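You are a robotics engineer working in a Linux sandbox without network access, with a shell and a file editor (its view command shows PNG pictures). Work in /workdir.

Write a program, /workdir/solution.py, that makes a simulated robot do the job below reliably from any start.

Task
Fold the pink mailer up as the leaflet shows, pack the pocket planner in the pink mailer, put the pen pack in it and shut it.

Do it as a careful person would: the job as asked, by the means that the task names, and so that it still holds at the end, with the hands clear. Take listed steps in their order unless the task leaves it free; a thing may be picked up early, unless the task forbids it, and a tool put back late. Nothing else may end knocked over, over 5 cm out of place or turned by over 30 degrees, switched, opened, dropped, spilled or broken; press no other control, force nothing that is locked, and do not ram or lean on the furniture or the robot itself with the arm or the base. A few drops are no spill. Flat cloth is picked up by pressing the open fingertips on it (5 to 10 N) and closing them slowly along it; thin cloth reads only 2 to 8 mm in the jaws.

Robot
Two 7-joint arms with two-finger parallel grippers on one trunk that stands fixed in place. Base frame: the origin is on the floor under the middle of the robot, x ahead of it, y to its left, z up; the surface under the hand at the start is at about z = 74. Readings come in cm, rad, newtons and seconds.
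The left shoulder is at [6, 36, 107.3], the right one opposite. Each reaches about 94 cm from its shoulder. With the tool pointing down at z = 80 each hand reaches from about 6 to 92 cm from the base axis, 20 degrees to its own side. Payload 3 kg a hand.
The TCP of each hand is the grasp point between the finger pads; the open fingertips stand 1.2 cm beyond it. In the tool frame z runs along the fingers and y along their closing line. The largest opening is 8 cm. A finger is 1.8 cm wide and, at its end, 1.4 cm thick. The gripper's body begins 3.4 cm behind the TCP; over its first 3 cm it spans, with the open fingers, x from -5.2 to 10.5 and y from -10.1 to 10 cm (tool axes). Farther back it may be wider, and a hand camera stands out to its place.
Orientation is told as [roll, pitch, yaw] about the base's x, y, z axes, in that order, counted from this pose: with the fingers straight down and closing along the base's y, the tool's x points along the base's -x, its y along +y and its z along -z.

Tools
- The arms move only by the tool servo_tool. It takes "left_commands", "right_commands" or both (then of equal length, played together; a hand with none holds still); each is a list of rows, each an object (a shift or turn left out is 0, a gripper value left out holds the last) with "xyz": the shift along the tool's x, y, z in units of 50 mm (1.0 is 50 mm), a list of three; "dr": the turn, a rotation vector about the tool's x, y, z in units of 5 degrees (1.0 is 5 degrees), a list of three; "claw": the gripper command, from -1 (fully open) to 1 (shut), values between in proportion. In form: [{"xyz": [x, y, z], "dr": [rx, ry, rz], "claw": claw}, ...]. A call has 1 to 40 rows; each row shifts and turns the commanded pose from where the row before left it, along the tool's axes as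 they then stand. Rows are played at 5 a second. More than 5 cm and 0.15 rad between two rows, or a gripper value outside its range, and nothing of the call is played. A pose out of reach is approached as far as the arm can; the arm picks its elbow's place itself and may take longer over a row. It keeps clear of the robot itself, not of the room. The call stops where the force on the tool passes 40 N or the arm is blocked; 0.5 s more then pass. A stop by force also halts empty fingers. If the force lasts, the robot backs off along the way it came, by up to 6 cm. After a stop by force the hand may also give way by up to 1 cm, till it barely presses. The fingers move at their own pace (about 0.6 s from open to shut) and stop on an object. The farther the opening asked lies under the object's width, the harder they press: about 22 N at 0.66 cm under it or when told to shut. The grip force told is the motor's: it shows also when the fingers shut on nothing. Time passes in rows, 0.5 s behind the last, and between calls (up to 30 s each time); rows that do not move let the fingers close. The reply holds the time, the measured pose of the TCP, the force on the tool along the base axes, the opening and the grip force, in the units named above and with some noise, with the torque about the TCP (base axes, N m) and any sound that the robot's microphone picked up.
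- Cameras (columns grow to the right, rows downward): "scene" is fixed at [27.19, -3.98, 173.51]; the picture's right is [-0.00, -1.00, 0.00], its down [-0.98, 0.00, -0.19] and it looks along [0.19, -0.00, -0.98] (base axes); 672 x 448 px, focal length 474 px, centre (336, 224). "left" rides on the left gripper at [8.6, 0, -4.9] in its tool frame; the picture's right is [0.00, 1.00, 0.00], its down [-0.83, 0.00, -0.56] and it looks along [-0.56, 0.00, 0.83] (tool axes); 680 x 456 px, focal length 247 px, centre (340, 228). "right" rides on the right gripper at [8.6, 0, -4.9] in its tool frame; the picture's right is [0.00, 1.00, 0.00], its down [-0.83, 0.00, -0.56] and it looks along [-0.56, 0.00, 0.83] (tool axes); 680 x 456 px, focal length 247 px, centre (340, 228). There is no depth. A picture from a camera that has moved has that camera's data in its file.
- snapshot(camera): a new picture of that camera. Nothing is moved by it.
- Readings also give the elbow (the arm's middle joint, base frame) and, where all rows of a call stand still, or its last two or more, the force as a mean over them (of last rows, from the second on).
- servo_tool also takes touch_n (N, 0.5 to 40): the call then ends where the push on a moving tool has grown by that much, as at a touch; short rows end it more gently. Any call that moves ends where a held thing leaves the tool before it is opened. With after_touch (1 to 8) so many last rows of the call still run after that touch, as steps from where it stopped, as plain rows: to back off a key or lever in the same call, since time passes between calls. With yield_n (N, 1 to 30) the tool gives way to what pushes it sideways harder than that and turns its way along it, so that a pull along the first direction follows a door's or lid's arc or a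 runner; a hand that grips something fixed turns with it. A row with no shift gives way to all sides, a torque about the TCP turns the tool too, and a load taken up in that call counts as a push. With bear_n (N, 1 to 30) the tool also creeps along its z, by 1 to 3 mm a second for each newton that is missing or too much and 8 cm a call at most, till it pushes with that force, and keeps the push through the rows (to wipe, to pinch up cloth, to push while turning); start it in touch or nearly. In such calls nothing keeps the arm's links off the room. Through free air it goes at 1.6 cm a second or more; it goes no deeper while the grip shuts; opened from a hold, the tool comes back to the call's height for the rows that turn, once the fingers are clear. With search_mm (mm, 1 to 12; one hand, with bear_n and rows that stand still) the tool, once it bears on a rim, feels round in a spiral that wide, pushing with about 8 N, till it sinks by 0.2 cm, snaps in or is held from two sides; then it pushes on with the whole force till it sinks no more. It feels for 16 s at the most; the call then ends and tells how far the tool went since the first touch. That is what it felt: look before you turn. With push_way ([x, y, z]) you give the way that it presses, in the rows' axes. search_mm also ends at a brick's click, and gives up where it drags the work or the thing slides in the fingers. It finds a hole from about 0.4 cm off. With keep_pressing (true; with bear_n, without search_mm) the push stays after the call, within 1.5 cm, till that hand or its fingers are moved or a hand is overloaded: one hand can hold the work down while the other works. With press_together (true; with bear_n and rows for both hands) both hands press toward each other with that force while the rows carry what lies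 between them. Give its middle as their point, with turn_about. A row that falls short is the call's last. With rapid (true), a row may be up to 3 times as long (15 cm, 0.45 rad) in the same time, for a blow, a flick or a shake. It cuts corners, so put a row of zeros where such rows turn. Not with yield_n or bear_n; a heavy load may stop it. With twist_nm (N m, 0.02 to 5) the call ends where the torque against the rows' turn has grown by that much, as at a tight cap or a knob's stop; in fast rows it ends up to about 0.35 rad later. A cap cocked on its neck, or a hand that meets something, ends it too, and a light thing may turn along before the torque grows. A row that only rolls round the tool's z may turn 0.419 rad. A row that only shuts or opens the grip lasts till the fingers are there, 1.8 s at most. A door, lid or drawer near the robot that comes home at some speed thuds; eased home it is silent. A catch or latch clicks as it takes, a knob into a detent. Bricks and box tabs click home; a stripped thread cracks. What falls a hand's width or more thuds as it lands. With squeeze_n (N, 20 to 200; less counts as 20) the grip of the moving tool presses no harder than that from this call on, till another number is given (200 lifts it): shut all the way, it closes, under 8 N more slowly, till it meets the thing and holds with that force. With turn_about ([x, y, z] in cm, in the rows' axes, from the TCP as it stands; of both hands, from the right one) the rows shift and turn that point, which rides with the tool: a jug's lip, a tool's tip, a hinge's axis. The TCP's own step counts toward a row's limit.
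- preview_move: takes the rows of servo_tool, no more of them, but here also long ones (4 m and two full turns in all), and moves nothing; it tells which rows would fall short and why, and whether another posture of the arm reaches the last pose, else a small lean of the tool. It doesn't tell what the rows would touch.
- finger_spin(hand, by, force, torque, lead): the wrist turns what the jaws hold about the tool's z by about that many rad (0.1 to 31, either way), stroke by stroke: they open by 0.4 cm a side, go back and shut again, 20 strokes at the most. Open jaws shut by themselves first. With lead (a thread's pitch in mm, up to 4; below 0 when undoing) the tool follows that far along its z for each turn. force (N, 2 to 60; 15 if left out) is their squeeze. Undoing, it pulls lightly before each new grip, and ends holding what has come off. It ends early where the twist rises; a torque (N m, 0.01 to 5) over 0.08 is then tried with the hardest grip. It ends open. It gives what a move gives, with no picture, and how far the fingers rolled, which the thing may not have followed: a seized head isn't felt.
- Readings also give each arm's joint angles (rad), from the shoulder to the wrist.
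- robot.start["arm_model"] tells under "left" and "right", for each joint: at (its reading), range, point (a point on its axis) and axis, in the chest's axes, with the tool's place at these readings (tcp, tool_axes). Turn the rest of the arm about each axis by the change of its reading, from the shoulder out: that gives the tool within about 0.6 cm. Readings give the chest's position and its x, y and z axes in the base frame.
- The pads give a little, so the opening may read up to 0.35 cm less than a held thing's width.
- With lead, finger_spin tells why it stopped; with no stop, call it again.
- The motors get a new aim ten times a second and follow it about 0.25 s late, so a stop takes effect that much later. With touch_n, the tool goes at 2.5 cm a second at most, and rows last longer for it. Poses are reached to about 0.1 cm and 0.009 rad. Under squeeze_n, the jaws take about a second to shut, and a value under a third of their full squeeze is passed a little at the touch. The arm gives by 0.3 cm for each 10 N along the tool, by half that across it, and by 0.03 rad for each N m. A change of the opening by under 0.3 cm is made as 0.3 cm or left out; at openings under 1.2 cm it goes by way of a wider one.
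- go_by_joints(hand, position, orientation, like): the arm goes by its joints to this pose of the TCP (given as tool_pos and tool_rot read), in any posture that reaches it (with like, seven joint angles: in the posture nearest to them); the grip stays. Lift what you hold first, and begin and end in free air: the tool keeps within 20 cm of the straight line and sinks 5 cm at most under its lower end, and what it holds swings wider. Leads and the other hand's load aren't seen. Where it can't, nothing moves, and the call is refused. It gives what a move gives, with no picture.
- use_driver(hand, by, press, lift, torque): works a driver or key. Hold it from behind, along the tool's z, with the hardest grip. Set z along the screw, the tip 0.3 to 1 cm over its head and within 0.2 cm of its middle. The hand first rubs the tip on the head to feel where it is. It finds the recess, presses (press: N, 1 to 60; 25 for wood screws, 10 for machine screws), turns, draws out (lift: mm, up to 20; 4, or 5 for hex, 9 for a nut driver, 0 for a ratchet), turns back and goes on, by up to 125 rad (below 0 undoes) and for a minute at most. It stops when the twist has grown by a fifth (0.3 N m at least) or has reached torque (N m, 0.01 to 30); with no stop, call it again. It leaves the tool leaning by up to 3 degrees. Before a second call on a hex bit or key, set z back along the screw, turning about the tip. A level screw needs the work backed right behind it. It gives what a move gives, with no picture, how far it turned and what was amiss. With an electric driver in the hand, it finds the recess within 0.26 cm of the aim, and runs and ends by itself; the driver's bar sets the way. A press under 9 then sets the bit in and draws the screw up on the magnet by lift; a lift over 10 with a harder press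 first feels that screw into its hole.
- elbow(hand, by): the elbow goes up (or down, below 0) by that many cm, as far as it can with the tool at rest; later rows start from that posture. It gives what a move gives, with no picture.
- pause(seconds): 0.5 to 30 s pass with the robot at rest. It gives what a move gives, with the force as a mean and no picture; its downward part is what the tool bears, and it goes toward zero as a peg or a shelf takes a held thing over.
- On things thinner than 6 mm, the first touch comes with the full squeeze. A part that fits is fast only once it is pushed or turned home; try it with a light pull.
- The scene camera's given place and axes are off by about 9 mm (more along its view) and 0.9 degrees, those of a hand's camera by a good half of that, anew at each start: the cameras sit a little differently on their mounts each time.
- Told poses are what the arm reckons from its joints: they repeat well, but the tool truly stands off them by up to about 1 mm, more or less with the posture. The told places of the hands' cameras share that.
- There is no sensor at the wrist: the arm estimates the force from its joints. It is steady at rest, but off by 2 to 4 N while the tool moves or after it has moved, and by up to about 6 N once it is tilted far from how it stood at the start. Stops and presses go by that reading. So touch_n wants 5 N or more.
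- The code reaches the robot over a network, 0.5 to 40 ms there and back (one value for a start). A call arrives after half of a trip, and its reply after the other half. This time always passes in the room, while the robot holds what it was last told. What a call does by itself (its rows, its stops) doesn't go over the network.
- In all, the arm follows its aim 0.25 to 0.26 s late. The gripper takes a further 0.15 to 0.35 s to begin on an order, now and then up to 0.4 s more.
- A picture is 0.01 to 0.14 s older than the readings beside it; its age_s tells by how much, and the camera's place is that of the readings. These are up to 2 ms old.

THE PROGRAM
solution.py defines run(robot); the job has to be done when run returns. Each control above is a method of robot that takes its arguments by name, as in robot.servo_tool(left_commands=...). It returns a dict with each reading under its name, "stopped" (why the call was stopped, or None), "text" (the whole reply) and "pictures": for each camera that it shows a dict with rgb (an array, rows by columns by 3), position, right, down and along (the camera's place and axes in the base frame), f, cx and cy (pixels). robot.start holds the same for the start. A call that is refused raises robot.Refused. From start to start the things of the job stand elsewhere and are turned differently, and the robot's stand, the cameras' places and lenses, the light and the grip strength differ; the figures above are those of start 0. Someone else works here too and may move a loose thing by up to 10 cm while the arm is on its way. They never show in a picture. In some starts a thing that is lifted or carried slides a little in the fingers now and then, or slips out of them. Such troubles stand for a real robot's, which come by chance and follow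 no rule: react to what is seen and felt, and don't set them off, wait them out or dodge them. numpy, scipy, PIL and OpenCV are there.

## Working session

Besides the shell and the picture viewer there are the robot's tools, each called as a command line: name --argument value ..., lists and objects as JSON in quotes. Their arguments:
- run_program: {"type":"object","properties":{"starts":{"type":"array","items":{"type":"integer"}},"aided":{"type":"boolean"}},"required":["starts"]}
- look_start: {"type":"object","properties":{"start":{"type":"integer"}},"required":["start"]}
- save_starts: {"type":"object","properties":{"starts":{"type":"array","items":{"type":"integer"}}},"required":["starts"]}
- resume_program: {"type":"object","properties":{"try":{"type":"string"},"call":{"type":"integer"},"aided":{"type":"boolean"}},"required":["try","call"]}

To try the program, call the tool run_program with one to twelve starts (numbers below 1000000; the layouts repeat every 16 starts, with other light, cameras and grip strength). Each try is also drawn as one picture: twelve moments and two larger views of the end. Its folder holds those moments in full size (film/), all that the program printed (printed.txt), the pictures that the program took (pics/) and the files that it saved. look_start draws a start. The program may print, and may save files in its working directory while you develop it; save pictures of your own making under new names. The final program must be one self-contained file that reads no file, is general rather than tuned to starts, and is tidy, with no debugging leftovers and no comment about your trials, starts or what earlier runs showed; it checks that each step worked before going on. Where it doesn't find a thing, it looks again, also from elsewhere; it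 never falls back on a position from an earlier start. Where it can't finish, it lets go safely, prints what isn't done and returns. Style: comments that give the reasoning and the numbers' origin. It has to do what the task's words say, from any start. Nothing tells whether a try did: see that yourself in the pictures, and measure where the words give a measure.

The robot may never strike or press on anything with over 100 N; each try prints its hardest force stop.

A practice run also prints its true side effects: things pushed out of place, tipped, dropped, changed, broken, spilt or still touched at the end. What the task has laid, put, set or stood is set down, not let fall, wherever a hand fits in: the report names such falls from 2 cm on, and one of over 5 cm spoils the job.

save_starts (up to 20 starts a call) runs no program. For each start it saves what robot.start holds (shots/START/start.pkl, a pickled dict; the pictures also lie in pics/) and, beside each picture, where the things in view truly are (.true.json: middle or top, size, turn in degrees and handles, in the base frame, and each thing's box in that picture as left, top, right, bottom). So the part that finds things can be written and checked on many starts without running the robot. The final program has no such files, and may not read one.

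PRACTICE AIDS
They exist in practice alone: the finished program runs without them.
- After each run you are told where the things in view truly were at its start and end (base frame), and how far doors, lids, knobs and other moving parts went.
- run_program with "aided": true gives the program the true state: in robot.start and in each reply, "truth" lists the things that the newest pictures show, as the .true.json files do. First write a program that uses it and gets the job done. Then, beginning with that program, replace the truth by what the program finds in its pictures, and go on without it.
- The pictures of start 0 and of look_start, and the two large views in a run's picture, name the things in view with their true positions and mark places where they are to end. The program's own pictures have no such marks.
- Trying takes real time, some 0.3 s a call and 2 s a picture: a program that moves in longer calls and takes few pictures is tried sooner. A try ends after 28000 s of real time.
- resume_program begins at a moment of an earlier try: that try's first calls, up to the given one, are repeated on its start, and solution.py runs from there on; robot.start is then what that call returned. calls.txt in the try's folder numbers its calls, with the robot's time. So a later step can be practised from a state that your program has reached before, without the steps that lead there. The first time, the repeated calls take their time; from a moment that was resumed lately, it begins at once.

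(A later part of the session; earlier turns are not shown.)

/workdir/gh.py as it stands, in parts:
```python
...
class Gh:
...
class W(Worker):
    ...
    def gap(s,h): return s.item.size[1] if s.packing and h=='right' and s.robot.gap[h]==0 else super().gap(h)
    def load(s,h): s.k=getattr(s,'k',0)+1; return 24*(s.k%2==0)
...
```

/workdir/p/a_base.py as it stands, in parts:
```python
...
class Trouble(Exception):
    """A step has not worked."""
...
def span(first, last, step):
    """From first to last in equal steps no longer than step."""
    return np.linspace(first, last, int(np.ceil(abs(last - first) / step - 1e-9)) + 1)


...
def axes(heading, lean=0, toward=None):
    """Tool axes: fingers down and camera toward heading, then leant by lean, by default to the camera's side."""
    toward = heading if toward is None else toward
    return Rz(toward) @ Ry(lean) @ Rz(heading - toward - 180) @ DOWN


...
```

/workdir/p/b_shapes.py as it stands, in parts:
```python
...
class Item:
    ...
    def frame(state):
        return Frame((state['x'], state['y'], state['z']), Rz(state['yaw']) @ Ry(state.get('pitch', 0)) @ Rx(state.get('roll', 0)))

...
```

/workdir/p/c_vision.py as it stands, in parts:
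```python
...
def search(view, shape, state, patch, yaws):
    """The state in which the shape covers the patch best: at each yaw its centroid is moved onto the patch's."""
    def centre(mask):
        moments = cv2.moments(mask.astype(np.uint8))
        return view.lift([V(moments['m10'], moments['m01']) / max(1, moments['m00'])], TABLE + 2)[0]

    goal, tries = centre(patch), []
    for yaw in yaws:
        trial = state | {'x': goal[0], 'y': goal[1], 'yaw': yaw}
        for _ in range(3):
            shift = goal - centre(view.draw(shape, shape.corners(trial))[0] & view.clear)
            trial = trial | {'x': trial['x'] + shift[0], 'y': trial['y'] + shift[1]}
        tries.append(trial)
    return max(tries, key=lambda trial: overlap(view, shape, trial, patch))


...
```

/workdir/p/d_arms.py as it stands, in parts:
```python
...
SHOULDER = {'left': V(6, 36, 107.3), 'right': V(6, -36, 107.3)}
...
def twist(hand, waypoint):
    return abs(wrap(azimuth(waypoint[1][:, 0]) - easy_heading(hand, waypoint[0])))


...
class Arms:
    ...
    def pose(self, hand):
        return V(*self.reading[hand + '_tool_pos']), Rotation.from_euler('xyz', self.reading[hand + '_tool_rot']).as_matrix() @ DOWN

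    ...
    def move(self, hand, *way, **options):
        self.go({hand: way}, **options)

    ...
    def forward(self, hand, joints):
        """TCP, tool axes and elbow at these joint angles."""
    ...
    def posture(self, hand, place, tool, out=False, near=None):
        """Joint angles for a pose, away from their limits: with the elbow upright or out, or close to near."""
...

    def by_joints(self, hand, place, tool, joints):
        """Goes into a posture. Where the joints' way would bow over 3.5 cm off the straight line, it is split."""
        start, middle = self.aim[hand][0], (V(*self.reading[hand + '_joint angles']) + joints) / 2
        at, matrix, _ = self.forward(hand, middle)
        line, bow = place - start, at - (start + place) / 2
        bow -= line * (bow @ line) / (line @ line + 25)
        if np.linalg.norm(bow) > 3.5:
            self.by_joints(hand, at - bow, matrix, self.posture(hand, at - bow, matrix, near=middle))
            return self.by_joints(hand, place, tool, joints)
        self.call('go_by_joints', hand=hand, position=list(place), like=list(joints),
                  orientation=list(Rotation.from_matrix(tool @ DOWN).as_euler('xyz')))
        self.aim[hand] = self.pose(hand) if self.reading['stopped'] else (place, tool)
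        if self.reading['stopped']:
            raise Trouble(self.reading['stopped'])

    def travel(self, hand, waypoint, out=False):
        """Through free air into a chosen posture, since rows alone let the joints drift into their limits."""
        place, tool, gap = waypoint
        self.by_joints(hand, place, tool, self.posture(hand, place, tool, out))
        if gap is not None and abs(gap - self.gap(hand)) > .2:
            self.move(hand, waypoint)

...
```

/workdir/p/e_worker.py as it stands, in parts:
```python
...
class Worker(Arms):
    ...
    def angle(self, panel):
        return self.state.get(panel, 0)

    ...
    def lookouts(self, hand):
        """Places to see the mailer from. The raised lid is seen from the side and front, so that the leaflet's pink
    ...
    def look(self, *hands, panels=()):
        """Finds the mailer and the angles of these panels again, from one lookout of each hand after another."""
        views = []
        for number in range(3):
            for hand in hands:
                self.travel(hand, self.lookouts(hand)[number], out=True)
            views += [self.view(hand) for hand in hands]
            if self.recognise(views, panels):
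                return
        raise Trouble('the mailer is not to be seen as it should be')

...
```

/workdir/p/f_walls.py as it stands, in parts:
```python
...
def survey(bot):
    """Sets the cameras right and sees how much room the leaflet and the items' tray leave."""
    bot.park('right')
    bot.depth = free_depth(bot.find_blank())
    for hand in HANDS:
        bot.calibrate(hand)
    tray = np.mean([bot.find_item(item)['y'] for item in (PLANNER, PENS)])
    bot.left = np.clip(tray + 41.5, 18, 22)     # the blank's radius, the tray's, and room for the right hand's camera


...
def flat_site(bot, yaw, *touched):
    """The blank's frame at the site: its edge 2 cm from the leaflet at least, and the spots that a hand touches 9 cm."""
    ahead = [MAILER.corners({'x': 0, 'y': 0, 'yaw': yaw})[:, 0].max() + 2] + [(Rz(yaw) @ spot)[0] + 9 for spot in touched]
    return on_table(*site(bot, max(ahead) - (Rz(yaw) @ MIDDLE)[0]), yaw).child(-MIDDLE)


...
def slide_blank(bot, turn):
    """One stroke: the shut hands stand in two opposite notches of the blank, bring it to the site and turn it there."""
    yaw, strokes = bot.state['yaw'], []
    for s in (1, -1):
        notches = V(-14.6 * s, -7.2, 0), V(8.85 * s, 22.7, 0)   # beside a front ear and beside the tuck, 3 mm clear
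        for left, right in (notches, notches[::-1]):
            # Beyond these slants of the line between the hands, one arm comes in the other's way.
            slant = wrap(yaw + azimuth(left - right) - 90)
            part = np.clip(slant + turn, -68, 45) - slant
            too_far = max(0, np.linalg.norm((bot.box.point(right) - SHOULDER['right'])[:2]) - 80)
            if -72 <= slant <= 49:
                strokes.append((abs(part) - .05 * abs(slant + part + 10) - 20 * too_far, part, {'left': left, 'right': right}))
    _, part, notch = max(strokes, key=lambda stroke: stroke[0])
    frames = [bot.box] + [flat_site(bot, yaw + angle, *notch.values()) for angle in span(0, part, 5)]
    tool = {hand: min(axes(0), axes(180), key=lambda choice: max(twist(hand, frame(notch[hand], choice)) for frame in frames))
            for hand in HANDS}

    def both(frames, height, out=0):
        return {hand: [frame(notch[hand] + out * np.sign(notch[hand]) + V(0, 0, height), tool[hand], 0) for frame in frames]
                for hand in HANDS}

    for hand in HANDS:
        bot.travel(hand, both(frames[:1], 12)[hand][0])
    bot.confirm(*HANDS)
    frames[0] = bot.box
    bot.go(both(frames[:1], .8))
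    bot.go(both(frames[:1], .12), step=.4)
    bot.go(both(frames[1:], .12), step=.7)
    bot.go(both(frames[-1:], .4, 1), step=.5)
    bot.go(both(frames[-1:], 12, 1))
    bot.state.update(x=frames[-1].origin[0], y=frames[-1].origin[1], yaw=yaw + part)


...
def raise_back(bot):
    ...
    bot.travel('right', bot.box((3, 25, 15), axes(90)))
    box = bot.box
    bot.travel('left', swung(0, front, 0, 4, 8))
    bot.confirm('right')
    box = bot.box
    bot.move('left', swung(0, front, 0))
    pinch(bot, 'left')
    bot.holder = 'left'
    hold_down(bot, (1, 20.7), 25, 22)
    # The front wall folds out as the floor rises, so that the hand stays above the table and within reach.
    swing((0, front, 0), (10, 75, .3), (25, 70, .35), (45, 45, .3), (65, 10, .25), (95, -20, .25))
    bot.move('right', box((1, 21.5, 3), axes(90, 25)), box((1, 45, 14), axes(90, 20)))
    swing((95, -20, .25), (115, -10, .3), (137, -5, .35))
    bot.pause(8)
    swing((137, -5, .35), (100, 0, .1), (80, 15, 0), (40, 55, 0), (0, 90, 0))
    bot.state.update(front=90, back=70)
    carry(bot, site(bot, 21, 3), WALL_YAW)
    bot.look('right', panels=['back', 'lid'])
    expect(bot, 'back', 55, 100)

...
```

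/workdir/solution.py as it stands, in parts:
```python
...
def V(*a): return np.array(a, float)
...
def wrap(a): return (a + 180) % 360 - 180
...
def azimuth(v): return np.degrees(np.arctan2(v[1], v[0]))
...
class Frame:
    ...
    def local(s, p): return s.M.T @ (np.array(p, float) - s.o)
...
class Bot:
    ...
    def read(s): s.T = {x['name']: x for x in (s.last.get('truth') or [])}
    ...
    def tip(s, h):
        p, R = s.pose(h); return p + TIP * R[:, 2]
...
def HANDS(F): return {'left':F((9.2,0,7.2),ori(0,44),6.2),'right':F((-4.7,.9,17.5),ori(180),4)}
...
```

```bash
cd /workdir; df -h . | tail -1; du -sh runs; sed -i 's/hold_down(bot, (1, 20.7), 25, 22)/hold_down(bot, (1, 20.7), 20, 22)/; s/box((1, 21.5, 3), axes(90, 25))/box((1, 21.5, 3.5), axes(90, 20))/' p/f_walls.py; python gh.py "[12,0]" 3; cat > dev.py <<'E'


# ---- development hooks
import pickle, time
np.set_printoptions(precision=2, suppress=True, linewidth=200)
KEY = {'front wall': 'front', 'back wall': 'back', 'lid': 'lid', 'tuck flap': 'tuck'}
for _s, _n in ((1, 'right'), (-1, 'left')):
    KEY.update({f'{_n} {a}': (b, _s) for a, b in (('front ear', 'front ear'), ('back ear', 'back ear'), ('outer wall', 'outer'), ('wall top', 'top'), ('inner wall', 'inner'), ('lid wing', 'wing'))})
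def short(k): return k[0].upper() if isinstance(k, str) else {'front ear': 'f', 'back ear': 'b', 'outer': 'O', 'top': 'T', 'inner': 'I', 'wing': 'W'}[k[0]] + '+-'[k[1] < 0]
Plain = Worker
class Worker(Plain):
    def __init__(s, robot):
        if 'arm_model' not in robot.start: robot.start['arm_model'] = pickle.load(open('/workdir/shots/1/start.pkl', 'rb'))['arm_model']
        super().__init__(robot); s.T = {}; s.n = 0; s.note(); s.step = ''; s.was = {}; globals()['BOT'] = s
    def note(s):
        for t in s.reading.get('truth') or []:
            o = s.T.get(t['name']); s.T[t['name']] = t
            if o and t['name'] in ('pocket planner', 'pen pack') and 'packing' not in s.step and np.linalg.norm(V(*o['centre']) - t['centre']) > .5: print('  MOVED', s.n, t['name'], o['centre'], t['centre'])
    def call(s, tool, **a):
        s.n += 1; super().call(tool, **a); s.note(); r = s.reading
        notes = [l[:130] for l in r['text'].split('\n') if l and not any(k in l.split(':')[0] for k in ('time_s', 'tool_pos', 'tool_rot', 'wrist_force', 'mean force', 'torque', 'finger_gap', 'grip_force', 'joint angles', 'elbow', 'chest', 'joints allow', 'stops so far', 'stopped in'))] if tool != 'snapshot' else []
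        if r['stopped'] and not ('left the tool' in r['stopped'] and 'side wall' in s.step): notes.append('STOP ' + r['stopped'][:90])
        if notes: print('  NOTE', s.n, *notes)
        if VERBOSE and any(v in s.step for v in VERBOSE) and tool == 'servo_tool' and s.T: s.tell()
    def true(s):
        if 'pink mailer' not in s.T: return None
        m = s.T['pink mailer']; st = {'x': m['centre'][0], 'y': m['centre'][1], 'yaw': m['yaw']}
        P = [t for n, t in s.T.items() if 'axis' in t and n[12:] in ('front wall', 'back wall', 'left outer wall', 'right outer wall')]
        if P: st['yaw'] += np.clip(np.mean([(azimuth(t['axis']) - m['yaw'] + 45) % 90 - 45 for t in P]), -.5, .5)
        return st | {KEY[n[12:]]: t['now'] for n, t in s.T.items() if n[12:] in KEY}
    def changes(s):
        t = s.true(); out = ' '.join('%s=%.0f' % (short(k), v) for k, v in t.items() if k in KEY.values() and abs(v - s.was.get(k, 0)) > 2.5)
        s.was.update({k: v for k, v in t.items() if abs(v - s.was.get(k, 0)) > 2.5}); return out
    def tell(s):
        f = lambda v, d=1: '[' + ' '.join('%.*f' % (d, x) for x in v) + ']'; m = s.T['pink mailer']
        print('   #%d' % s.n, *['%s%s F%s g%.2f' % (h[0].upper(), f(s.box.local(s.tip(h))), f(s.box.matrix.T @ s.reading[h + '_wrist_force'], 0), s.gap(h)) for h in HANDS], 'M%s %.0f t%s' % (f(s.box.local(m['centre'])), wrap(m['yaw'] - s.state['yaw']), m['tilt']), s.changes())
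    def view(s, hand):
        v = super().view(hand)
        if s.T: pickle.dump(dict(picture=v.picture | {'rgb': cv2.imencode('.png', v.picture['rgb'])[1]}, clear=np.packbits(v.clear), hand=hand, mount=s.mounts[hand].copy(), truth=s.true(), T=s.T, prior=dict(s.state), step=s.step, n=s.n), open('view%03d.pkl' % s.n, 'wb'))
        v.n = s.n; return v
    def recognise(s, views, panels=()):
        prior = dict(s.state); ok = super().recognise(views, panels); t = s.true()
        if t:
            pickle.dump(dict(views=[v.n for v in views], panels=list(panels), prior=prior, truth=t, step=s.step), open('look%03d.pkl' % s.n, 'wb'))
            e = V(s.state['x'] - t['x'], s.state['y'] - t['y'], wrap(s.state['yaw'] - t['yaw']) / 5); bad = ['%s %.0f/%.0f' % (short(k), s.angle(k), t.get(k, 0)) for k in panels if abs(s.angle(k) - t.get(k, 0)) > 4]
            if not QUIET and (not ok or np.abs(e).max() > .25 or bad): print('  look', s.n, ok, e, *bad)
            if TRUTH: s.state.update({k: t[k] for k in ('x', 'y', 'yaw', *panels) if k in t}); return True
        return ok
def traced(name, step):
    def go(bot, *a):
        bot.step = name; n = bot.n + 1
        try: step(bot, *a)
        finally:
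            print('%s #%d-%d' % (name, n, bot.n), bot.changes() if bot.T else '', *(['depth', bot.depth, bot.left, bot.mounts['left'], bot.mounts['right']] if step is survey else []))
            if step is pack and bot.T: print('  ', *['%s %s %.0f t%s' % (n, bot.box.local(bot.T[n]['centre']), wrap(2 * (bot.T[n]['yaw'] - bot.state['yaw'])) / 2, bot.T[n]['tilt']) for n in ('pocket planner', 'pen pack') if n in bot.T])
            pickle.dump({k: getattr(bot, k) for k in ('state', 'mounts', 'depth', 'left', 'holder', 'aim')}, open('bot%03d.pkl' % bot.n, 'wb'))
    return go
STEPS = [(n, traced(n, f), *a) for n, f, *a in STEPS][FIRST:LAST]
if RESUME:
    _init = Worker.__init__
    def _again(s, robot): _init(s, robot); s.__dict__.update(pickle.load(open(RESUME, 'rb'))); s.n = int(RESUME[-7:-4])
    Worker.__init__ = _again
E
cat > mk.py <<'E'
"""mk.py [final] | mk.py KEY=VALUE ..."""
import sys,glob
s=''.join(open(f).read() for f in sorted(glob.glob('/workdir/p/*.py')))
if sys.argv[1:]!=['final']:
    o=dict(TRUTH=0,QUIET=0,VERBOSE=(),FIRST=0,LAST=None,RESUME=None)
    for a in sys.argv[1:]: k,v=a.split('=',1); o[k]=glob.glob('/workdir/runs/%s*/**/bot%03d.pkl'%(v.split('/')[0],int(v.split('/')[1])),recursive=True)[0] if k=='RESUME' else eval(v)
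    s+='\n'+''.join('%s = %r\n'%kv for kv in o.items())+open('/workdir/dev.py').read()
open('/workdir/solution.py','w').write(s); compile(s,'s','exec'); print(len(s.split('\n')),'lines')
E
python mk.py TRUTH=1 QUIET=1
```

```text
/dev/vda        252G  1.8G   80G   3% /
385M	runs
12 raising the front wall 14-78 arms:2.2@68
12 raising the back wall 78-99 r-tray:0.5@92
12 calls 99
0 raising the front wall 14-59 r-tray:0.1@25 blank-leaf:2@27 lj4:0@29
0 calls 79
1313 lines
```

run_program --starts '[0,13]' --aided true

```text
start 0: the program ran to its end; ended at 82 s after 53 calls; force stops 0; side effects: none; picture: runs/078_start0/film.png
truly, at the start (base frame, cm): pink mailer middle [50.2, 11.2, 74.1], turned 143.0 degrees; pocket planner middle [39.5, -23.7, 75.2], turned -91.0 degrees; pink mailer inside top [49.9, 10.8, 74.3], turned 143.0 degrees; pen pack middle [49.3, -24.3, 75.2], turned -96.0 degrees; pink mailer front wall middle [55.2, 17.8, 74.1], turned to 0.0 degrees (shut 90.0, open 0.0); pink mailer left front ear middle [63.8, 11.1, 74.1], turned to -0.0 degrees (shut 90.0, open 0.0); pink mailer right front ear middle [46.5, 24.3, 74.1], turned to -0.0 degrees (shut 90.0, open 0.0); pink mailer left outer wall middle [59.5, 4.0, 74.1], turned to -0.0 degrees (shut 90.0, open 0.0); pink mailer right outer wall middle [40.8, 18.3, 74.1], turned to -0.0 degrees (shut 90.0, open 0.0); pink mailer left wall top middle [62.2, 2.0, 74.1], turned to 0.0 degrees (shut 90.0, open 0.0); mailer leaflet middle [83.9, 8.0, 87.3], turned -87.0 degrees; pink mailer right wall top middle [38.2, 20.3, 74.1], turned to 0.0 degrees (shut 90.0, open 0.0); pink mailer back wall middle [45.1, 4.5, 74.1], turned to -0.0 degrees (shut 90.0, open 0.0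); order tray middle [44.3, -24.0, 74.5], turned -93.0 degrees; pink mailer left inner wall middle [64.7, 0.0, 74.1], turned to 0.0 degrees (shut 90.0, open 0.0); pink mailer left back ear middle [53.8, -2.0, 74.1], turned to 0.0 degrees (shut 90.0, open 0.0)
truly, at the end (base frame, cm): pink mailer middle [50.6, 22.5, 74.2], turned 175.0 degrees; pocket planner middle [39.5, -23.7, 75.2], turned -91.0 degrees; pink mailer inside top [50.5, 22.1, 74.3], turned 175.0 degrees; pen pack middle [49.3, -24.3, 75.2], turned -96.0 degrees; pink mailer right inner wall middle [32.3, 24.1, 74.2], turned to 0.1 degrees (shut 90.0, open 0.0); pink mailer right front ear middle [40.5, 31.6, 74.2], turned to 0.0 degrees (shut 90.0, open 0.0); pink mailer right wall top middle [35.5, 23.8, 74.2], turned to -0.1 degrees (shut 90.0, open 0.0); pink mailer right outer wall middle [38.8, 23.5, 74.2], turned to 0.0 degrees (shut 90.0, open 0.0); order tray middle [44.3, -24.0, 74.5], turned -93.0 degrees; pink mailer right back ear middle [39.0, 15.3, 74.2], turned to 0.0 degrees (shut 90.0, open 0.0); pink mailer front wall middle [51.3, 30.8, 74.2], turned to 0.0 degrees (shut 90.0, open 0.0); pink mailer back wall middle [49.8, 14.2, 74.2], turned to -0.0 degrees (shut 90.0, open 0.0); pink mailer right lid wing middle [39.3, 6.8, 74.2], turned to 0.0 degrees (shut 90.0, open 0.0); pink mailer tuck flap middle [48.4, -1.8, 74.2], turned to 0.0 degrees (shut 90.0, open 0.0); pink mailer left front ear middle [62.1, 29.7, 74.2], turned to 0.1 degrees (shut 90.0, open 0.0); pink mailer lid middle [49.1, 6.0, 74.2], turned to -0.0 degrees (shut 90.0, open 0.0)
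truly, parts that move: pink mailer front wall turns from 90 (shut) to 0 (open) degrees: 0 at the start, 0 to 0 on the way, 0 at the end; pink mailer left front ear turns from 90 (shut) to 0 (open) degrees: -0 at the start, -0 to 0.1 on the way, 0.1 at the end; pink mailer right front ear turns from 90 (shut) to 0 (open) degrees: -0 at the start, -0 to -0 on the way, 0 at the end; pink mailer left outer wall turns from 90 (shut) to 0 (open) degrees: -0 at the start, -0 to 0.1 on the way, 0.1 at the end; pink mailer right outer wall turns from 90 (shut) to 0 (open) degrees: -0 at the start, -0 to -0 on the way, 0 at the end; pink mailer left wall top turns from 90 (shut) to 0 (open) degrees: 0 at the start, 0 to 0 on the way, 0 at the end; pink mailer right wall top turns from 90 (shut) to 0 (open) degrees: 0 at the start, -0.1 to 0 on the way, -0.1 at the end; pink mailer back wall turns from 90 (shut) to 0 (open) degrees: -0 at the start, -0 to -0 on the way, -0 at the end
finding the things #1-23  depth 73.0 18.0 [-0.56 -0.11 -0.49  0.11  0.23 -0.65] [ 0.02  0.29  0.35 -0.39  0.25  0.13]
raising the front wall #24-46 
Trouble while raising the front wall: go_by_joints was refused: it found no way there; nothing moved.
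raising the front wall #50-51 
Trouble while raising the front wall: go_by_joints was refused: it found no way there; nothing moved.
raising the front wall #52-53 
Trouble while raising the front wall: go_by_joints was refused: it found no way there; nothing moved.
Not done: raising the front wall, raising the back wall, folding the left back ear, folding the left front ear, folding the right back ear, folding the right front ear, straightening the back wall, folding the left side wall, folding the right side wall, setting the box by the tray, bending the wings, creasing the wings, folding the tuck, packing the pocket planner, packing the pen pack, raising the lid, shutting the lid.

start 13: the program ran to its end; ended at 104 s after 78 calls; force stops 0; side effects: none; picture: runs/078_start13/film.png
truly, at the start (base frame, cm): pink mailer middle [60.6, 17.1, 74.1], turned -110.0 degrees; pocket planner middle [56.0, -29.6, 75.2], turned -71.0 degrees; pink mailer inside top [61.0, 17.0, 74.3], turned -110.0 degrees; pen pack middle [65.3, -26.7, 75.2], turned -76.0 degrees; pink mailer front wall middle [52.8, 19.9, 74.1], turned to 0.0 degrees (shut 90.0, open 0.0); order tray middle [60.6, -28.2, 74.5], turned -73.0 degrees; pink mailer right front ear middle [49.3, 9.6, 74.1], turned to -0.0 degrees (shut 90.0, open 0.0); pink mailer left front ear middle [56.5, 30.1, 74.1], turned to -0.0 degrees (shut 90.0, open 0.0); pink mailer right outer wall middle [56.7, 6.0, 74.1], turned to -0.0 degrees (shut 90.0, open 0.0); pink mailer left outer wall middle [64.6, 28.3, 74.1], turned to -0.0 degrees (shut 90.0, open 0.0); pink mailer back wall middle [68.5, 14.3, 74.1], turned to -0.0 degrees (shut 90.0, open 0.0); pink mailer right wall top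 middle [55.6, 2.9, 74.1], turned to 0.0 degrees (shut 90.0, open 0.0); pink mailer left wall top middle [65.7, 31.3, 74.1], turned to 0.0 degrees (shut 90.0, open 0.0); pink mailer right back ear middle [64.8, 4.1, 74.1], turned to 0.0 degrees (shut 90.0, open 0.0); pink mailer left back ear middle [72.0, 24.6, 74.1], turned to 0.0 degrees (shut 90.0, open 0.0); pink mailer right inner wall middle [54.5, -0.1, 74.1], turned to 0.0 degrees (shut 90.0, open 0.0)
truly, at the end (base frame, cm): pink mailer middle [60.6, 17.1, 74.1], turned -110.0 degrees; pocket planner middle [56.0, -29.6, 75.2], turned -71.0 degrees; pink mailer inside top [61.0, 17.0, 74.3], turned -110.0 degrees; pen pack middle [65.3, -26.7, 75.2], turned -76.0 degrees; pink mailer left front ear middle [56.5, 30.1, 74.1], turned to -0.0 degrees (shut 90.0, open 0.0); pink mailer left wall top middle [65.7, 31.3, 74.1], turned to 0.0 degrees (shut 90.0, open 0.0); pink mailer left outer wall middle [64.6, 28.3, 74.1], turned to -0.0 degrees (shut 90.0, open 0.0); pink mailer left inner wall middle [66.8, 34.4, 74.1], turned to 0.0 degrees (shut 90.0, open 0.0); pink mailer front wall middle [52.8, 19.9, 74.1], turned to 0.0 degrees (shut 90.0, open 0.0); pink mailer left back ear middle [72.0, 24.6, 74.1], turned to 0.0 degrees (shut 90.0, open 0.0); order tray middle [60.6, -28.2, 74.5], turned -73.0 degrees; pink mailer right inner wall middle [54.5, -0.1, 74.1], turned to 0.0 degrees (shut 90.0, open 0.0); pink mailer right back ear middle [64.8, 4.1, 74.1], turned to 0.0 degrees (shut 90.0, open 0.0); pink mailer right wall top middle [55.6, 2.9, 74.1], turned to 0.0 degrees (shut 90.0, open 0.0); pink mailer right lid wing middle [73.0, 2.3, 74.1], turned to 0.0 degrees (shut 90.0, open 0.0);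 pink mailer back wall middle [68.5, 14.3, 74.1], turned to -0.0 degrees (shut 90.0, open 0.0)
truly, parts that move: pink mailer front wall turns from 90 (shut) to 0 (open) degrees: 0 at the start, 0 to 0 on the way, 0 at the end; pink mailer right front ear turns from 90 (shut) to 0 (open) degrees: -0 at the start, -0 to -0 on the way, -0 at the end; pink mailer left front ear turns from 90 (shut) to 0 (open) degrees: -0 at the start, -0 to -0 on the way, -0 at the end; pink mailer right outer wall turns from 90 (shut) to 0 (open) degrees: -0 at the start, -0 to -0 on the way, -0 at the end; pink mailer left outer wall turns from 90 (shut) to 0 (open) degrees: -0 at the start, -0 to -0 on the way, -0 at the end; pink mailer back wall turns from 90 (shut) to 0 (open) degrees: -0 at the start, -0 to -0 on the way, -0 at the end; pink mailer right wall top turns from 90 (shut) to 0 (open) degrees: 0 at the start, 0 to 0 on the way, 0 at the end; pink mailer left wall top turns from 90 (shut) to 0 (open) degrees: 0 at the start, 0 to 0 on the way, 0 at the end
finding the things #1-25  depth 94.0 18.0 [-0.49 -0.35 -0.14 -0.12 -0.08 -0.28] [-0.28  0.38  0.36  0.16  0.29 -0.33]
raising the front wall #26-36 
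Trouble while raising the front wall: go_by_joints was refused: it found no way there; nothing moved.
raising the front wall #43-54 
Trouble while raising the front wall: go_by_joints was refused: it found no way there; nothing moved.
raising the front wall #61-72 
Trouble while raising the front wall: go_by_joints was refused: it found no way there; nothing moved.
Not done: raising the front wall, raising the back wall, folding the left back ear, folding the left front ear, folding the right back ear, folding the right front ear, straightening the back wall, folding the left side wall, folding the right side wall, setting the box by the tray, bending the wings, creasing the wings, folding the tuck, packing the pocket planner, packing the pen pack, raising the lid, shutting the lid.
```

```bash
cd /workdir; tail -12 runs/078_start0/calls.txt | cut -c1-250; ls runs/078_start0; sed -n 24,40p runs/078_start13/calls.txt | cut -c1-200; python - <<'E'
import pickle
m=pickle.load(open('/workdir/shots/1/start.pkl','rb'))['arm_model']
print(m['left']['range'],m['right']['range'])
E
```

```text
39 60.6 s servo_tool
40 61.7 s servo_tool
41 66.1 s servo_tool
42 68.7 s go_by_joints
43 71.1 s go_by_joints
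44 72.5 s servo_tool
45 74.8 s go_by_joints
46 76.1 s servo_tool
47 77.6 s servo_tool
48 79.5 s servo_tool
49 80.4 s go_by_joints
50 81.5 s go_by_joints
bot023.pkl
bot046.pkl
bot051.pkl
bot053.pkl
calls.txt
film
film.png
look028.pkl
look036.pkl
pics
printed.txt
solution.py
view003.pkl
view005.pkl
view007.pkl
view009.pkl
view014.pkl
view016.pkl
view018.pkl
view021.pkl
view023.pkl
view028.pkl
view035.pkl
view036.pkl
24 31.9 s go_by_joints
25 31.9 s snapshot
26 33.4 s go_by_joints
27 35.7 s go_by_joints
28 37.1 s go_by_joints
29 38.6 s go_by_joints
30 38.6 s snapshot
31 40.5 s go_by_joints
32 41.8 s go_by_joints
33 43.9 s go_by_joints
34 45.4 s servo_tool
35 47.5 s go_by_joints
36 48.9 s servo_tool
37 50.4 s servo_tool
38 51.5 s servo_tool
39 52.4 s servo_tool
40 53.9 s servo_tool
[[-2.86234, 2.86234], [-1.72788, 1.72788], [-2.86234, 2.86234], [0.10472, 3.03687], [-2.86234, 2.86234], [-0.57596, 3.12414], [-3.64774, 2.07694]] [[-2.86234, 2.86234], [-1.72788, 1.72788], [-2.86234, 2.86234], [0.10472, 3.03687], [-2.86234, 2.86234], [-0.57596, 3.12414], [-3.64774, 2.07694]]
```

```bash
cd /workdir; cat > /tmp/x.py <<'E'
import sys; sys.argv=['x']
exec(open('gh.py').read().split("if __name__")[0])
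np.set_printoptions(precision=2)
for i,n in ((0,44),(13,36)):
    G=Gh(i); free_depth=lambda v: {0:73,13:94}[i]; bot=G.bot=W(G); o=G.go_by_joints
    def g(hand,position,orientation,like):
        r=o(hand,position,orientation,like)
        if G.n>n-14 and G.n<n+1: print(i,G.n,hand,V(*position),V(*orientation),V(*like),V(*r[hand+'_elbow']))
        return r
    G.go_by_joints=g
    for name,step,*a in STEPS[:2]: step(bot,*a)
E
python /tmp/x.py
```

```text
0 31 right [ 45.   -30.   105.23] [0. 0. 0.] [ 0.15 -0.45  0.    2.58  0.    1.01  0.15] [ -0.19 -36.88 139.36]
0 33 left [30.32 33.61 83.44] [ 0.17  0.64 -0.78] [-0.21 -0.04  0.55  2.87 -0.52  0.9  -0.05] [ 12.6   33.01 139.15]
0 34 left [33.4  31.85 86.25] [-0.25  0.52 -1.34] [-1.43  0.55  1.65  2.73 -0.85  1.27 -0.3 ] [ 16.32  50.73 134.57]
0 35 left [ 48.64  23.14 100.16] [ 0.    0.   -1.38] [-1.44  0.9   1.85  2.43 -0.92  1.23 -0.41] [ 16.9   58.03 128.81]
0 37 left [49.29 30.05 96.61] [-0.39  0.12 -1.6 ] [-1.28  0.53  1.53  2.23 -0.52  1.38 -0.99] [ 18.54  49.19 134.42]
0 38 left [49.71 34.44 94.36] [-0.45  0.05 -1.64] [-0.92  0.2   1.    2.23 -0.21  1.27 -1.42] [ 18.    40.38 137.36]
0 39 left [50.47 42.49 90.23] [ 0.    0.   -1.61] [-0.14  0.01 -0.    2.56  0.    0.57 -1.75] [ 14.4   37.23 138.84]
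0 41 right [ 47.   -10.84  98.47] [-0.    0.    0.77] [ 0.51 -0.08  0.04  2.41 -0.    0.82 -0.22] [ 10.78 -32.93 139.46]
0 42 right [49.43 12.5  90.23] [0.   0.   1.54] [ 0.82  0.51  0.02  1.81 -0.01  0.82 -0.69] [ 21.2  -19.39 130.96]
13 24 right [ 63.7  -12.89  95.3 ] [ 0.   -0.01  0.61] [ 0.36  0.34  0.02  1.92 -0.01  0.87 -0.22] [ 23.2  -29.34 134.25]
13 25 right [78.9   1.02 87.23] [0.   0.   1.22] [ 0.47  1.31 -0.01  0.47  0.    1.35 -0.75] [ 35.08 -21.23 108.99]
13 33 right [ 45.   -30.   105.23] [0. 0. 0.] [ 0.15 -0.45  0.    2.58  0.    1.01  0.15] [ -0.19 -36.89 139.36]
13 35 left [62.44 26.63 93.66] [-0.24  0.18 -0.76] [-0.8   0.71  1.09  1.84 -0.51  1.29 -0.23] [ 27.61  47.61 128.86]
13 36 left [ 53.75  23.08 100.16] [ 0.    0.   -1.33] [-1.27  0.98  1.74  2.26 -1.01  1.32 -0.36] [ 21.29  57.91 126.09]
```

```bash
cd /workdir; python - <<'E'
s=open('p/d_arms.py').read()
old=s[s.index("    def by_joints("):s.index("    def travel(")]
new='''    def by_joints(self, hand, place, tool, joints):
        """Goes into a posture. Where the joints' way would bow over 3.5 cm off the straight line, it is split."""
        start, middle = self.aim[hand][0], (V(*self.reading[hand + '_joint angles']) + joints) / 2
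        at, matrix, _ = self.forward(hand, middle)
        line = place - start
        on_line = start + line * np.clip((at - start) @ line / (line @ line + 1), .3, .7)
        if np.linalg.norm(at - on_line) > 3.5 and np.abs(joints - middle).max() > .15:
            self.by_joints(hand, on_line, matrix, self.posture(hand, on_line, matrix, near=middle))
            return self.by_joints(hand, place, tool, joints)
        try:
            self.call('go_by_joints', hand=hand, position=list(place), like=list(joints),
                      orientation=list(Rotation.from_matrix(tool @ DOWN).as_euler('xyz')))
        except Trouble:     # it wants more room round the robot than rows do
            return self.move(hand, (place, tool, None))
        self.aim[hand] = self.pose(hand) if self.reading['stopped'] else (place, tool)
        if self.reading['stopped']:
            raise Trouble(self.reading['stopped'])

'''
s=s.replace(old,new); open('p/d_arms.py','w').write(s)
s=open('p/f_walls.py').read()
old=s[s.index("            too_far = max("):s.index("    for hand in HANDS:\n        bot.travel(hand, both(frames[:1], 12)")]
new='''            if -72 <= slant <= 49:
                strokes.append((abs(part) - .05 * abs(slant + part + 10), part, {'left': left, 'right': right}))
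    _, part, notch = max(strokes, key=lambda stroke: stroke[0])
    frames = [bot.box] + [flat_site(bot, yaw + angle, *notch.values()) for angle in span(0, part, 5)]
    heading = {hand: min((0, 180), key=lambda choice: max(twist(hand, frame(notch[hand], axes(choice))) for frame in frames))
               for hand in HANDS}

    def standing(hand, frame, height, out):
        # Upright, a hand reaches 80 cm from its shoulder; leaning back toward it, 8 cm more.
        line = frame.local(SHOULDER[hand]) - notch[hand]
        tool = axes(heading[hand], np.clip(2 * (np.hypot(*line[:2]) - 72), 0, 24), azimuth(line))
        return frame(notch[hand] + out * np.sign(notch[hand]) + V(0, 0, height + np.abs(tool[2, :2]) @ (.9, 1.4)), tool, 0)

    def both(frames, height, out=0):
        return {hand: [standing(hand, frame, height, out) for frame in frames] for hand in HANDS}

'''
s=s.replace(old,new); open('p/f_walls.py','w').write(s)
s=open('p/e_worker.py').read()
s=s.replace("self.travel(hand, self.lookouts(hand)[number], out=True)","self.travel(hand, self.lookouts(hand)[number], out=self.angle('back') > 45)")
open('p/e_worker.py','w').write(s)
s=open('dev.py').read()
s=s.replace("""        s.n += 1; super().call(tool, **a); s.note(); r = s.reading""","""        try: super().call(tool, **a)
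        except Trouble as e: print('  REFUSED', s.n, e, *[V(*v) if isinstance(v, list) and tool != 'servo_tool' else '' for v in a.values()], V(*s.reading[a.get('hand', 'left') + '_joint angles'])); raise
        s.n += 1; s.note(); r = s.reading""")
open('dev.py','w').write(s)
E
(python gh.py "range(0,8)" 3 > /tmp/a.txt &  python gh.py "range(8,16)" 3 > /tmp/b.txt; wait); cat /tmp/a.txt /tmp/b.txt | grep -v calls | sed 's/arms:2.[123]@..//' | awk 'NF>6'; python mk.py TRUTH=1 QUIET=1
```

```text
0 raising the front wall 14-49 r-tray:0.1@21 blank-leaf:2@23 lj4:0@25
1 raising the front wall 14-66 lj4:0.1@31 
2 raising the front wall 13-49 arms:2.4@40
3 raising the front wall 14-66 lj4:0.1@30 
5 raising the front wall 13-64 lj4:0.1@29 
6 raising the front wall 14-81 l-leaf:1.3@26 
8 raising the front wall 14-79 l-leaf:1.2@24 blank-leaf:1.4@23 
9 raising the back wall 82-100 r-tray:1.7@93
10 raising the front wall 14-52 blank-tray:1.3@25 
11 raising the front wall 14-67 blank-leaf:2@41 lj4:0.1@31 l-leaf:1.5@39
12 raising the back wall 82-100 r-tray:0.5@93
14 raising the front wall 16-72 blank-leaf:2@47 
15 raising the front wall 13-65 lj4:0.1@30 
1322 lines
```

run_program --starts '[0,13]' --aided true

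```text
start 0: the program ran to its end; ended at 656 s after 360 calls; force stops 1, the hardest at 53 N; side effects: pocket planner was let fall 3 cm into its place; picture: runs/079_start0/film.png
truly, at the start (base frame, cm): pink mailer middle [50.2, 11.2, 74.1], turned 143.0 degrees; pocket planner middle [39.5, -23.7, 75.2], turned -91.0 degrees; pink mailer inside top [49.9, 10.8, 74.3], turned 143.0 degrees; pen pack middle [49.3, -24.3, 75.2], turned -96.0 degrees; pink mailer front wall middle [55.2, 17.8, 74.1], turned to 0.0 degrees (shut 90.0, open 0.0); pink mailer left front ear middle [63.8, 11.1, 74.1], turned to -0.0 degrees (shut 90.0, open 0.0); pink mailer right front ear middle [46.5, 24.3, 74.1], turned to -0.0 degrees (shut 90.0, open 0.0); pink mailer left outer wall middle [59.5, 4.0, 74.1], turned to -0.0 degrees (shut 90.0, open 0.0); pink mailer right outer wall middle [40.8, 18.3, 74.1], turned to -0.0 degrees (shut 90.0, open 0.0); pink mailer left wall top middle [62.2, 2.0, 74.1], turned to 0.0 degrees (shut 90.0, open 0.0); mailer leaflet middle [83.9, 8.0, 87.3], turned -87.0 degrees; pink mailer right wall top middle [38.2, 20.3, 74.1], turned to 0.0 degrees (shut 90.0, open 0.0); pink mailer back wall middle [45.1, 4.5, 74.1], turned to -0.0 degrees (shut 90.0, open 0.0); order tray middle [44.3, -24.0, 74.5], turned -93.0 degrees; pink mailer left inner wall middle [64.7, 0.0, 74.1], turned to 0.0 degrees (shut 90.0, open 0.0); pink mailer left back ear middle [53.8, -2.0, 74.1], turned to 0.0 degrees (shut 90.0, open 0.0)
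truly, at the end (base frame, cm): pink mailer middle [53.2, 11.6, 74.1], turned 82.0 degrees; pocket planner middle [52.4, 6.3, 78.5], turned -98.0 degrees; pink mailer inside top [52.8, 11.7, 74.3], turned 82.0 degrees; pen pack middle [49.3, -24.3, 75.2], turned -96.0 degrees; pink mailer right lid wing middle [46.4, 20.4, 85.2], turned to 88.1 degrees (shut 90.0, open 0.0); pink mailer tuck flap middle [41.0, 13.3, 89.5], turned to 66.3 degrees (shut 90.0, open 0.0); pink mailer right wall top middle [54.4, 20.1, 80.1], turned to 88.1 degrees (shut 90.0, open 0.0); pink mailer lid middle [44.0, 12.9, 83.6], turned to -47.6 degrees (shut 90.0, open 0.0); pink mailer right outer wall middle [54.4, 20.4, 77.1], turned to 89.5 degrees (shut 90.0, open 0.0); pink mailer right inner wall middle [54.3, 19.7, 77.2], turned to 91.2 degrees (shut 90.0, open 0.0); pink mailer left lid wing middle [44.3, 4.8, 85.2], turned to 83.9 degrees (shut 90.0, open 0.0); pink mailer front wall middle [58.6, 10.9, 77.1], turned to 89.9 degrees (shut 90.0, open 0.0); pink mailer back wall middle [47.9, 12.4, 77.1], turned to 89.6 degrees (shut 90.0, open 0.0); pink mailer left wall top middle [52.1, 3.2, 80.0], turned to 93.2 degrees (shut 90.0, open 0.0); pink mailer left inner wall middle [52.1, 3.6, 77.1], turned to 86.1 degrees (shut 90.0, open 0.0); pink mailer left front ear middle [55.1, 2.8, 77.0], turned to 89.5 degrees (shut 90.0, open 0.0)
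truly, parts that move: pink mailer front wall turns from 90 (shut) to 0 (open) degrees: 0 at the start, -20.1 to 121.2 on the way, 89.9 at the end; pink mailer left front ear turns from 90 (shut) to 0 (open) degrees: -0 at the start, -0 to 162 on the way, 89.5 at the end; pink mailer right front ear turns from 90 (shut) to 0 (open) degrees: -0 at the start, -0 to 161.2 on the way, 89.5 at the end; pink mailer left outer wall turns from 90 (shut) to 0 (open) degrees: -0 at the start, -0 to 90.4 on the way, 89.5 at the end; pink mailer right outer wall turns from 90 (shut) to 0 (open) degrees: -0 at the start, -1.1 to 90.5 on the way, 89.5 at the end; pink mailer left wall top turns from 90 (shut) to 0 (open) degrees: 0 at the start, 0 to 99.1 on the way, 93.2 at the end; pink mailer right wall top turns from 90 (shut) to 0 (open) degrees: 0 at the start, -0.1 to 89.6 on the way, 88.1 at the end; pink mailer back wall turns from 90 (shut) to 0 (open) degrees: -0 at the start, -0 to 136.7 on the way, 89.6 at the end
finding the things #1-23  depth 73.0 18.0 [-0.57 -0.09 -0.53  0.1   0.23 -0.66] [-0.    0.4   0.24 -0.47  0.24  0.15]
raising the front wall #24-69 F=68
raising the back wall #70-90 F=89 B=69
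folding the left back ear #91-111 b+=89
folding the left front ear #112-121 f+=93
folding the right back ear #122-142 b-=89
folding the right front ear #143-150 f-=94
straightening the back wall #151-175 B=78 W-=-4
  NOTE 194 heard: click, click
folding the left side wall #176-200 f+=90 O+=90 T+=88 B=88 I+=91
  NOTE 231 heard: click, click
folding the right side wall #201-238 f-=90 O-=90 T-=87 I-=92
setting the box by the tray #239-244 
bending the wings #245-266 W+=60 W-=60
creasing the wings #267-291 W+=88 W-=84
folding the tuck #292-318 L=-51 T=66
  NOTE 327 STOP stopped in row 6 (right hand): the held thing left the tool; the commanded pose is now the
packing the pocket planner #319-327 
   pocket planner [-30.3   13.02   1.2 ] -1 t0 pen pack [-29.39   3.28   1.2 ] -8 t0
Trouble while packing the pocket planner: stopped in row 6 (right hand): the held thing left the tool; the commanded pose is now the measured one.
  NOTE 343 STOP stopped in row 8 (right hand): the force on the tool passed its limit at 53 N (the reading
packing the pocket planner #331-343 T-=93 I-=86 L=-48
   pocket planner [ 0.5  -0.12  7.3 ] -4 t3 pen pack [-29.39   3.28   1.2 ] -8 t0
Trouble while packing the pocket planner: stopped in row 8 (right hand): the force on the tool passed its limit at 53 N (the readings are from after the stop); the commanded pose is now the measured one.
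packing the pocket planner #347-360 
   pocket planner [-5.36  0.05  4.5 ] 0 t46 pen pack [-36.09  -1.17   1.2 ] 2 t0
Trouble while packing the pocket planner: the pocket planner is not to be found.
Not done: packing the pocket planner, packing the pen pack, raising the lid, shutting the lid.

start 13: the program ran to its end; ended at 626 s after 312 calls; force stops 0; side effects: none; picture: runs/079_start13/film.png
truly, at the start (base frame, cm): pink mailer middle [60.6, 17.1, 74.1], turned -110.0 degrees; pocket planner middle [56.0, -29.6, 75.2], turned -71.0 degrees; pink mailer inside top [61.0, 17.0, 74.3], turned -110.0 degrees; pen pack middle [65.3, -26.7, 75.2], turned -76.0 degrees; pink mailer front wall middle [52.8, 19.9, 74.1], turned to 0.0 degrees (shut 90.0, open 0.0); order tray middle [60.6, -28.2, 74.5], turned -73.0 degrees; pink mailer right front ear middle [49.3, 9.6, 74.1], turned to -0.0 degrees (shut 90.0, open 0.0); pink mailer left front ear middle [56.5, 30.1, 74.1], turned to -0.0 degrees (shut 90.0, open 0.0); pink mailer right outer wall middle [56.7, 6.0, 74.1], turned to -0.0 degrees (shut 90.0, open 0.0); pink mailer left outer wall middle [64.6, 28.3, 74.1], turned to -0.0 degrees (shut 90.0, open 0.0); pink mailer back wall middle [68.5, 14.3, 74.1], turned to -0.0 degrees (shut 90.0, open 0.0); pink mailer right wall top middle [55.6, 2.9, 74.1], turned to 0.0 degrees (shut 90.0, open 0.0); pink mailer left wall top middle [65.7, 31.3, 74.1], turned to 0.0 degrees (shut 90.0, open 0.0); pink mailer right back ear middle [64.8, 4.1, 74.1], turned to 0.0 degrees (shut 90.0, open 0.0); pink mailer left back ear middle [72.0, 24.6, 74.1], turned to 0.0 degrees (shut 90.0, open 0.0); pink mailer right inner wall middle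 [54.5, -0.1, 74.1], turned to 0.0 degrees (shut 90.0, open 0.0)
truly, at the end (base frame, cm): pink mailer middle [53.1, 14.6, 74.1], turned 93.0 degrees; pocket planner middle [56.0, -29.6, 75.2], turned -71.0 degrees; pink mailer inside top [52.7, 14.5, 74.3], turned 93.0 degrees; pen pack middle [65.3, -26.7, 75.2], turned -76.0 degrees; pink mailer left front ear middle [59.7, 6.4, 77.8], turned to 89.4 degrees (shut 90.0, open 0.0); pink mailer right lid wing middle [44.1, 24.0, 84.9], turned to -1.0 degrees (shut 90.0, open 0.0); pink mailer right inner wall middle [52.6, 24.4, 80.3], turned to 66.1 degrees (shut 90.0, open 0.0); pink mailer right wall top middle [52.5, 27.1, 79.0], turned to 43.9 degrees (shut 90.0, open 0.0); pink mailer tuck flap middle [42.5, 14.0, 92.4], turned to 1.1 degrees (shut 90.0, open 0.0); pink mailer right front ear middle [58.8, 23.4, 77.8], turned to 89.3 degrees (shut 90.0, open 0.0); pink mailer front wall middle [60.8, 15.0, 76.0], turned to 39.0 degrees (shut 90.0, open 0.0); pink mailer left lid wing middle [45.0, 4.3, 84.9], turned to -3.1 degrees (shut 90.0, open 0.0); pink mailer right outer wall middle [52.6, 25.3, 76.4], turned to 50.3 degrees (shut 90.0, open 0.0); pink mailer left wall top middle [53.9, -0.5, 74.2], turned to 0.3 degrees (shut 90.0, open 0.0); pink mailer left outer wall middle [53.7, 2.8, 74.2], turned to 0.3 degrees (shut 90.0, open 0.0); pink mailer left inner wall middle [54.1, -3.7, 74.2], turned to 0.2 degrees (shut 90.0, open 0.0)
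truly, parts that move: pink mailer front wall turns from 90 (shut) to 0 (open) degrees: 0 at the start, -20.1 to 122.5 on the way, 39 at the end; pink mailer right front ear turns from 90 (shut) to 0 (open) degrees: -0 at the start, -0 to 160.8 on the way, 89.3 at the end; pink mailer left front ear turns from 90 (shut) to 0 (open) degrees: -0 at the start, -0 to 161.4 on the way, 89.4 at the end; pink mailer right outer wall turns from 90 (shut) to 0 (open) degrees: -0 at the start, -1.2 to 90.6 on the way, 50.3 at the end; pink mailer left outer wall turns from 90 (shut) to 0 (open) degrees: -0 at the start, -0 to 10.9 on the way, 0.3 at the end; pink mailer back wall turns from 90 (shut) to 0 (open) degrees: -0 at the start, -0 to 136.8 on the way, 73.6 at the end; pink mailer right wall top turns from 90 (shut) to 0 (open) degrees: 0 at the start, 0 to 81.5 on the way, 43.9 at the end; pink mailer left wall top turns from 90 (shut) to 0 (open) degrees: 0 at the start, -0.1 to 0.4 on the way, 0.3 at the end
finding the things #1-23  depth 94.0 18.0 [-0.51 -0.29 -0.22 -0.17 -0.11 -0.29] [-0.28  0.69 -0.07  0.02  0.27 -0.31]
raising the front wall #24-84 
Trouble while raising the front wall: front stands at 2 degrees.
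raising the front wall #85-110 F=68
raising the back wall #111-130 F=89 B=69
folding the left back ear #131-151 b+=90
folding the left front ear #152-161 f+=93
folding the right back ear #162-182 B=72 b-=90
folding the right front ear #183-190 f-=94
straightening the back wall #191-215 B=78 W-=-3
folding the left side wall #216-281 f+=89 O+=52 T+=45 b+=86 I+=70
Trouble while folding the left side wall: the tabs have not clicked.
  REFUSED 296 go_by_joints was refused: it found no way there; nothing moved  [73.75  3.34 86.02] [ 0.14  1.46  0.79  0.47 -0.01  1.75 -0.88] [ 0.94 -0.27  1.27] [-0.24  0.92  0.86  1.37  0.11  1.28 -1.34]
  NOTE 297 right hand out of reach, approached as far as the arm can: row 3 (row 3: the arm is stretched; short by 2.2 cm and 0.087 rad)
folding the left side wall #288-297 F=39 f-=89 B=74 I+=66
Trouble while folding the left side wall: a pose is out of reach.
  NOTE 299 right hand out of reach, approached as far as the arm can: row 1 (row 1: the arm is stretched; short by 1.2 cm and 0.0 rad)
  NOTE 300 right hand out of reach, approached as far as the arm can: row 3 (row 3: the arm is stretched; short by 1.0 cm and 0.0 rad)
  REFUSED 306 go_by_joints was refused: it found no way there; nothing moved  [73.75  3.34 86.02] [ 0.15  1.45  0.77  0.47  0.01  1.75 -0.88] [ 0.94 -0.27  1.27] [-0.33  0.84  0.9   1.54  0.18  1.18 -1.37]
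  NOTE 307 right hand out of reach, approached as far as the arm can: row 3 (row 3: the arm is stretched; short by 1.1 cm and 0.035 rad)
folding the left side wall #301-307 
Trouble while folding the left side wall: a pose is out of reach.
  NOTE 309 right hand out of reach, approached as far as the arm can: row 1 (row 1: the arm is stretched; short by 1.1 cm and 0.0 rad)
  NOTE 310 right hand out of reach, approached as far as the arm can: row 4 (row 4: the arm is stretched; short by 2.1 cm and 0.0 rad)
Not done: folding the left side wall, folding the right side wall, setting the box by the tray, bending the wings, creasing the wings, folding the tuck, packing the pocket planner, packing the pen pack, raising the lid, shutting the lid.
```

```bash
cd /workdir; sed -n 213,218p runs/079_start13/calls.txt; python mk.py TRUTH=1 QUIET=1 "VERBOSE=('side wall',)" FIRST=8 LAST=9 RESUME=079_start13/215; sed -i 's/for _ in range(3):\n            try/XX/' solution.py; python - <<'E'
s=open('/workdir/solution.py').read()
s=s.replace("        for _ in range(3):\n            try:","        for _ in range(1):\n            try:")
open('/workdir/solution.py','w').write(s)
E
```

```text
213 398.1 s go_by_joints
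214 399.7 s servo_tool
215 399.7 s snapshot
216 400.7 s go_by_joints
217 400.7 s snapshot
218 403.6 s go_by_joints
1322 lines
```

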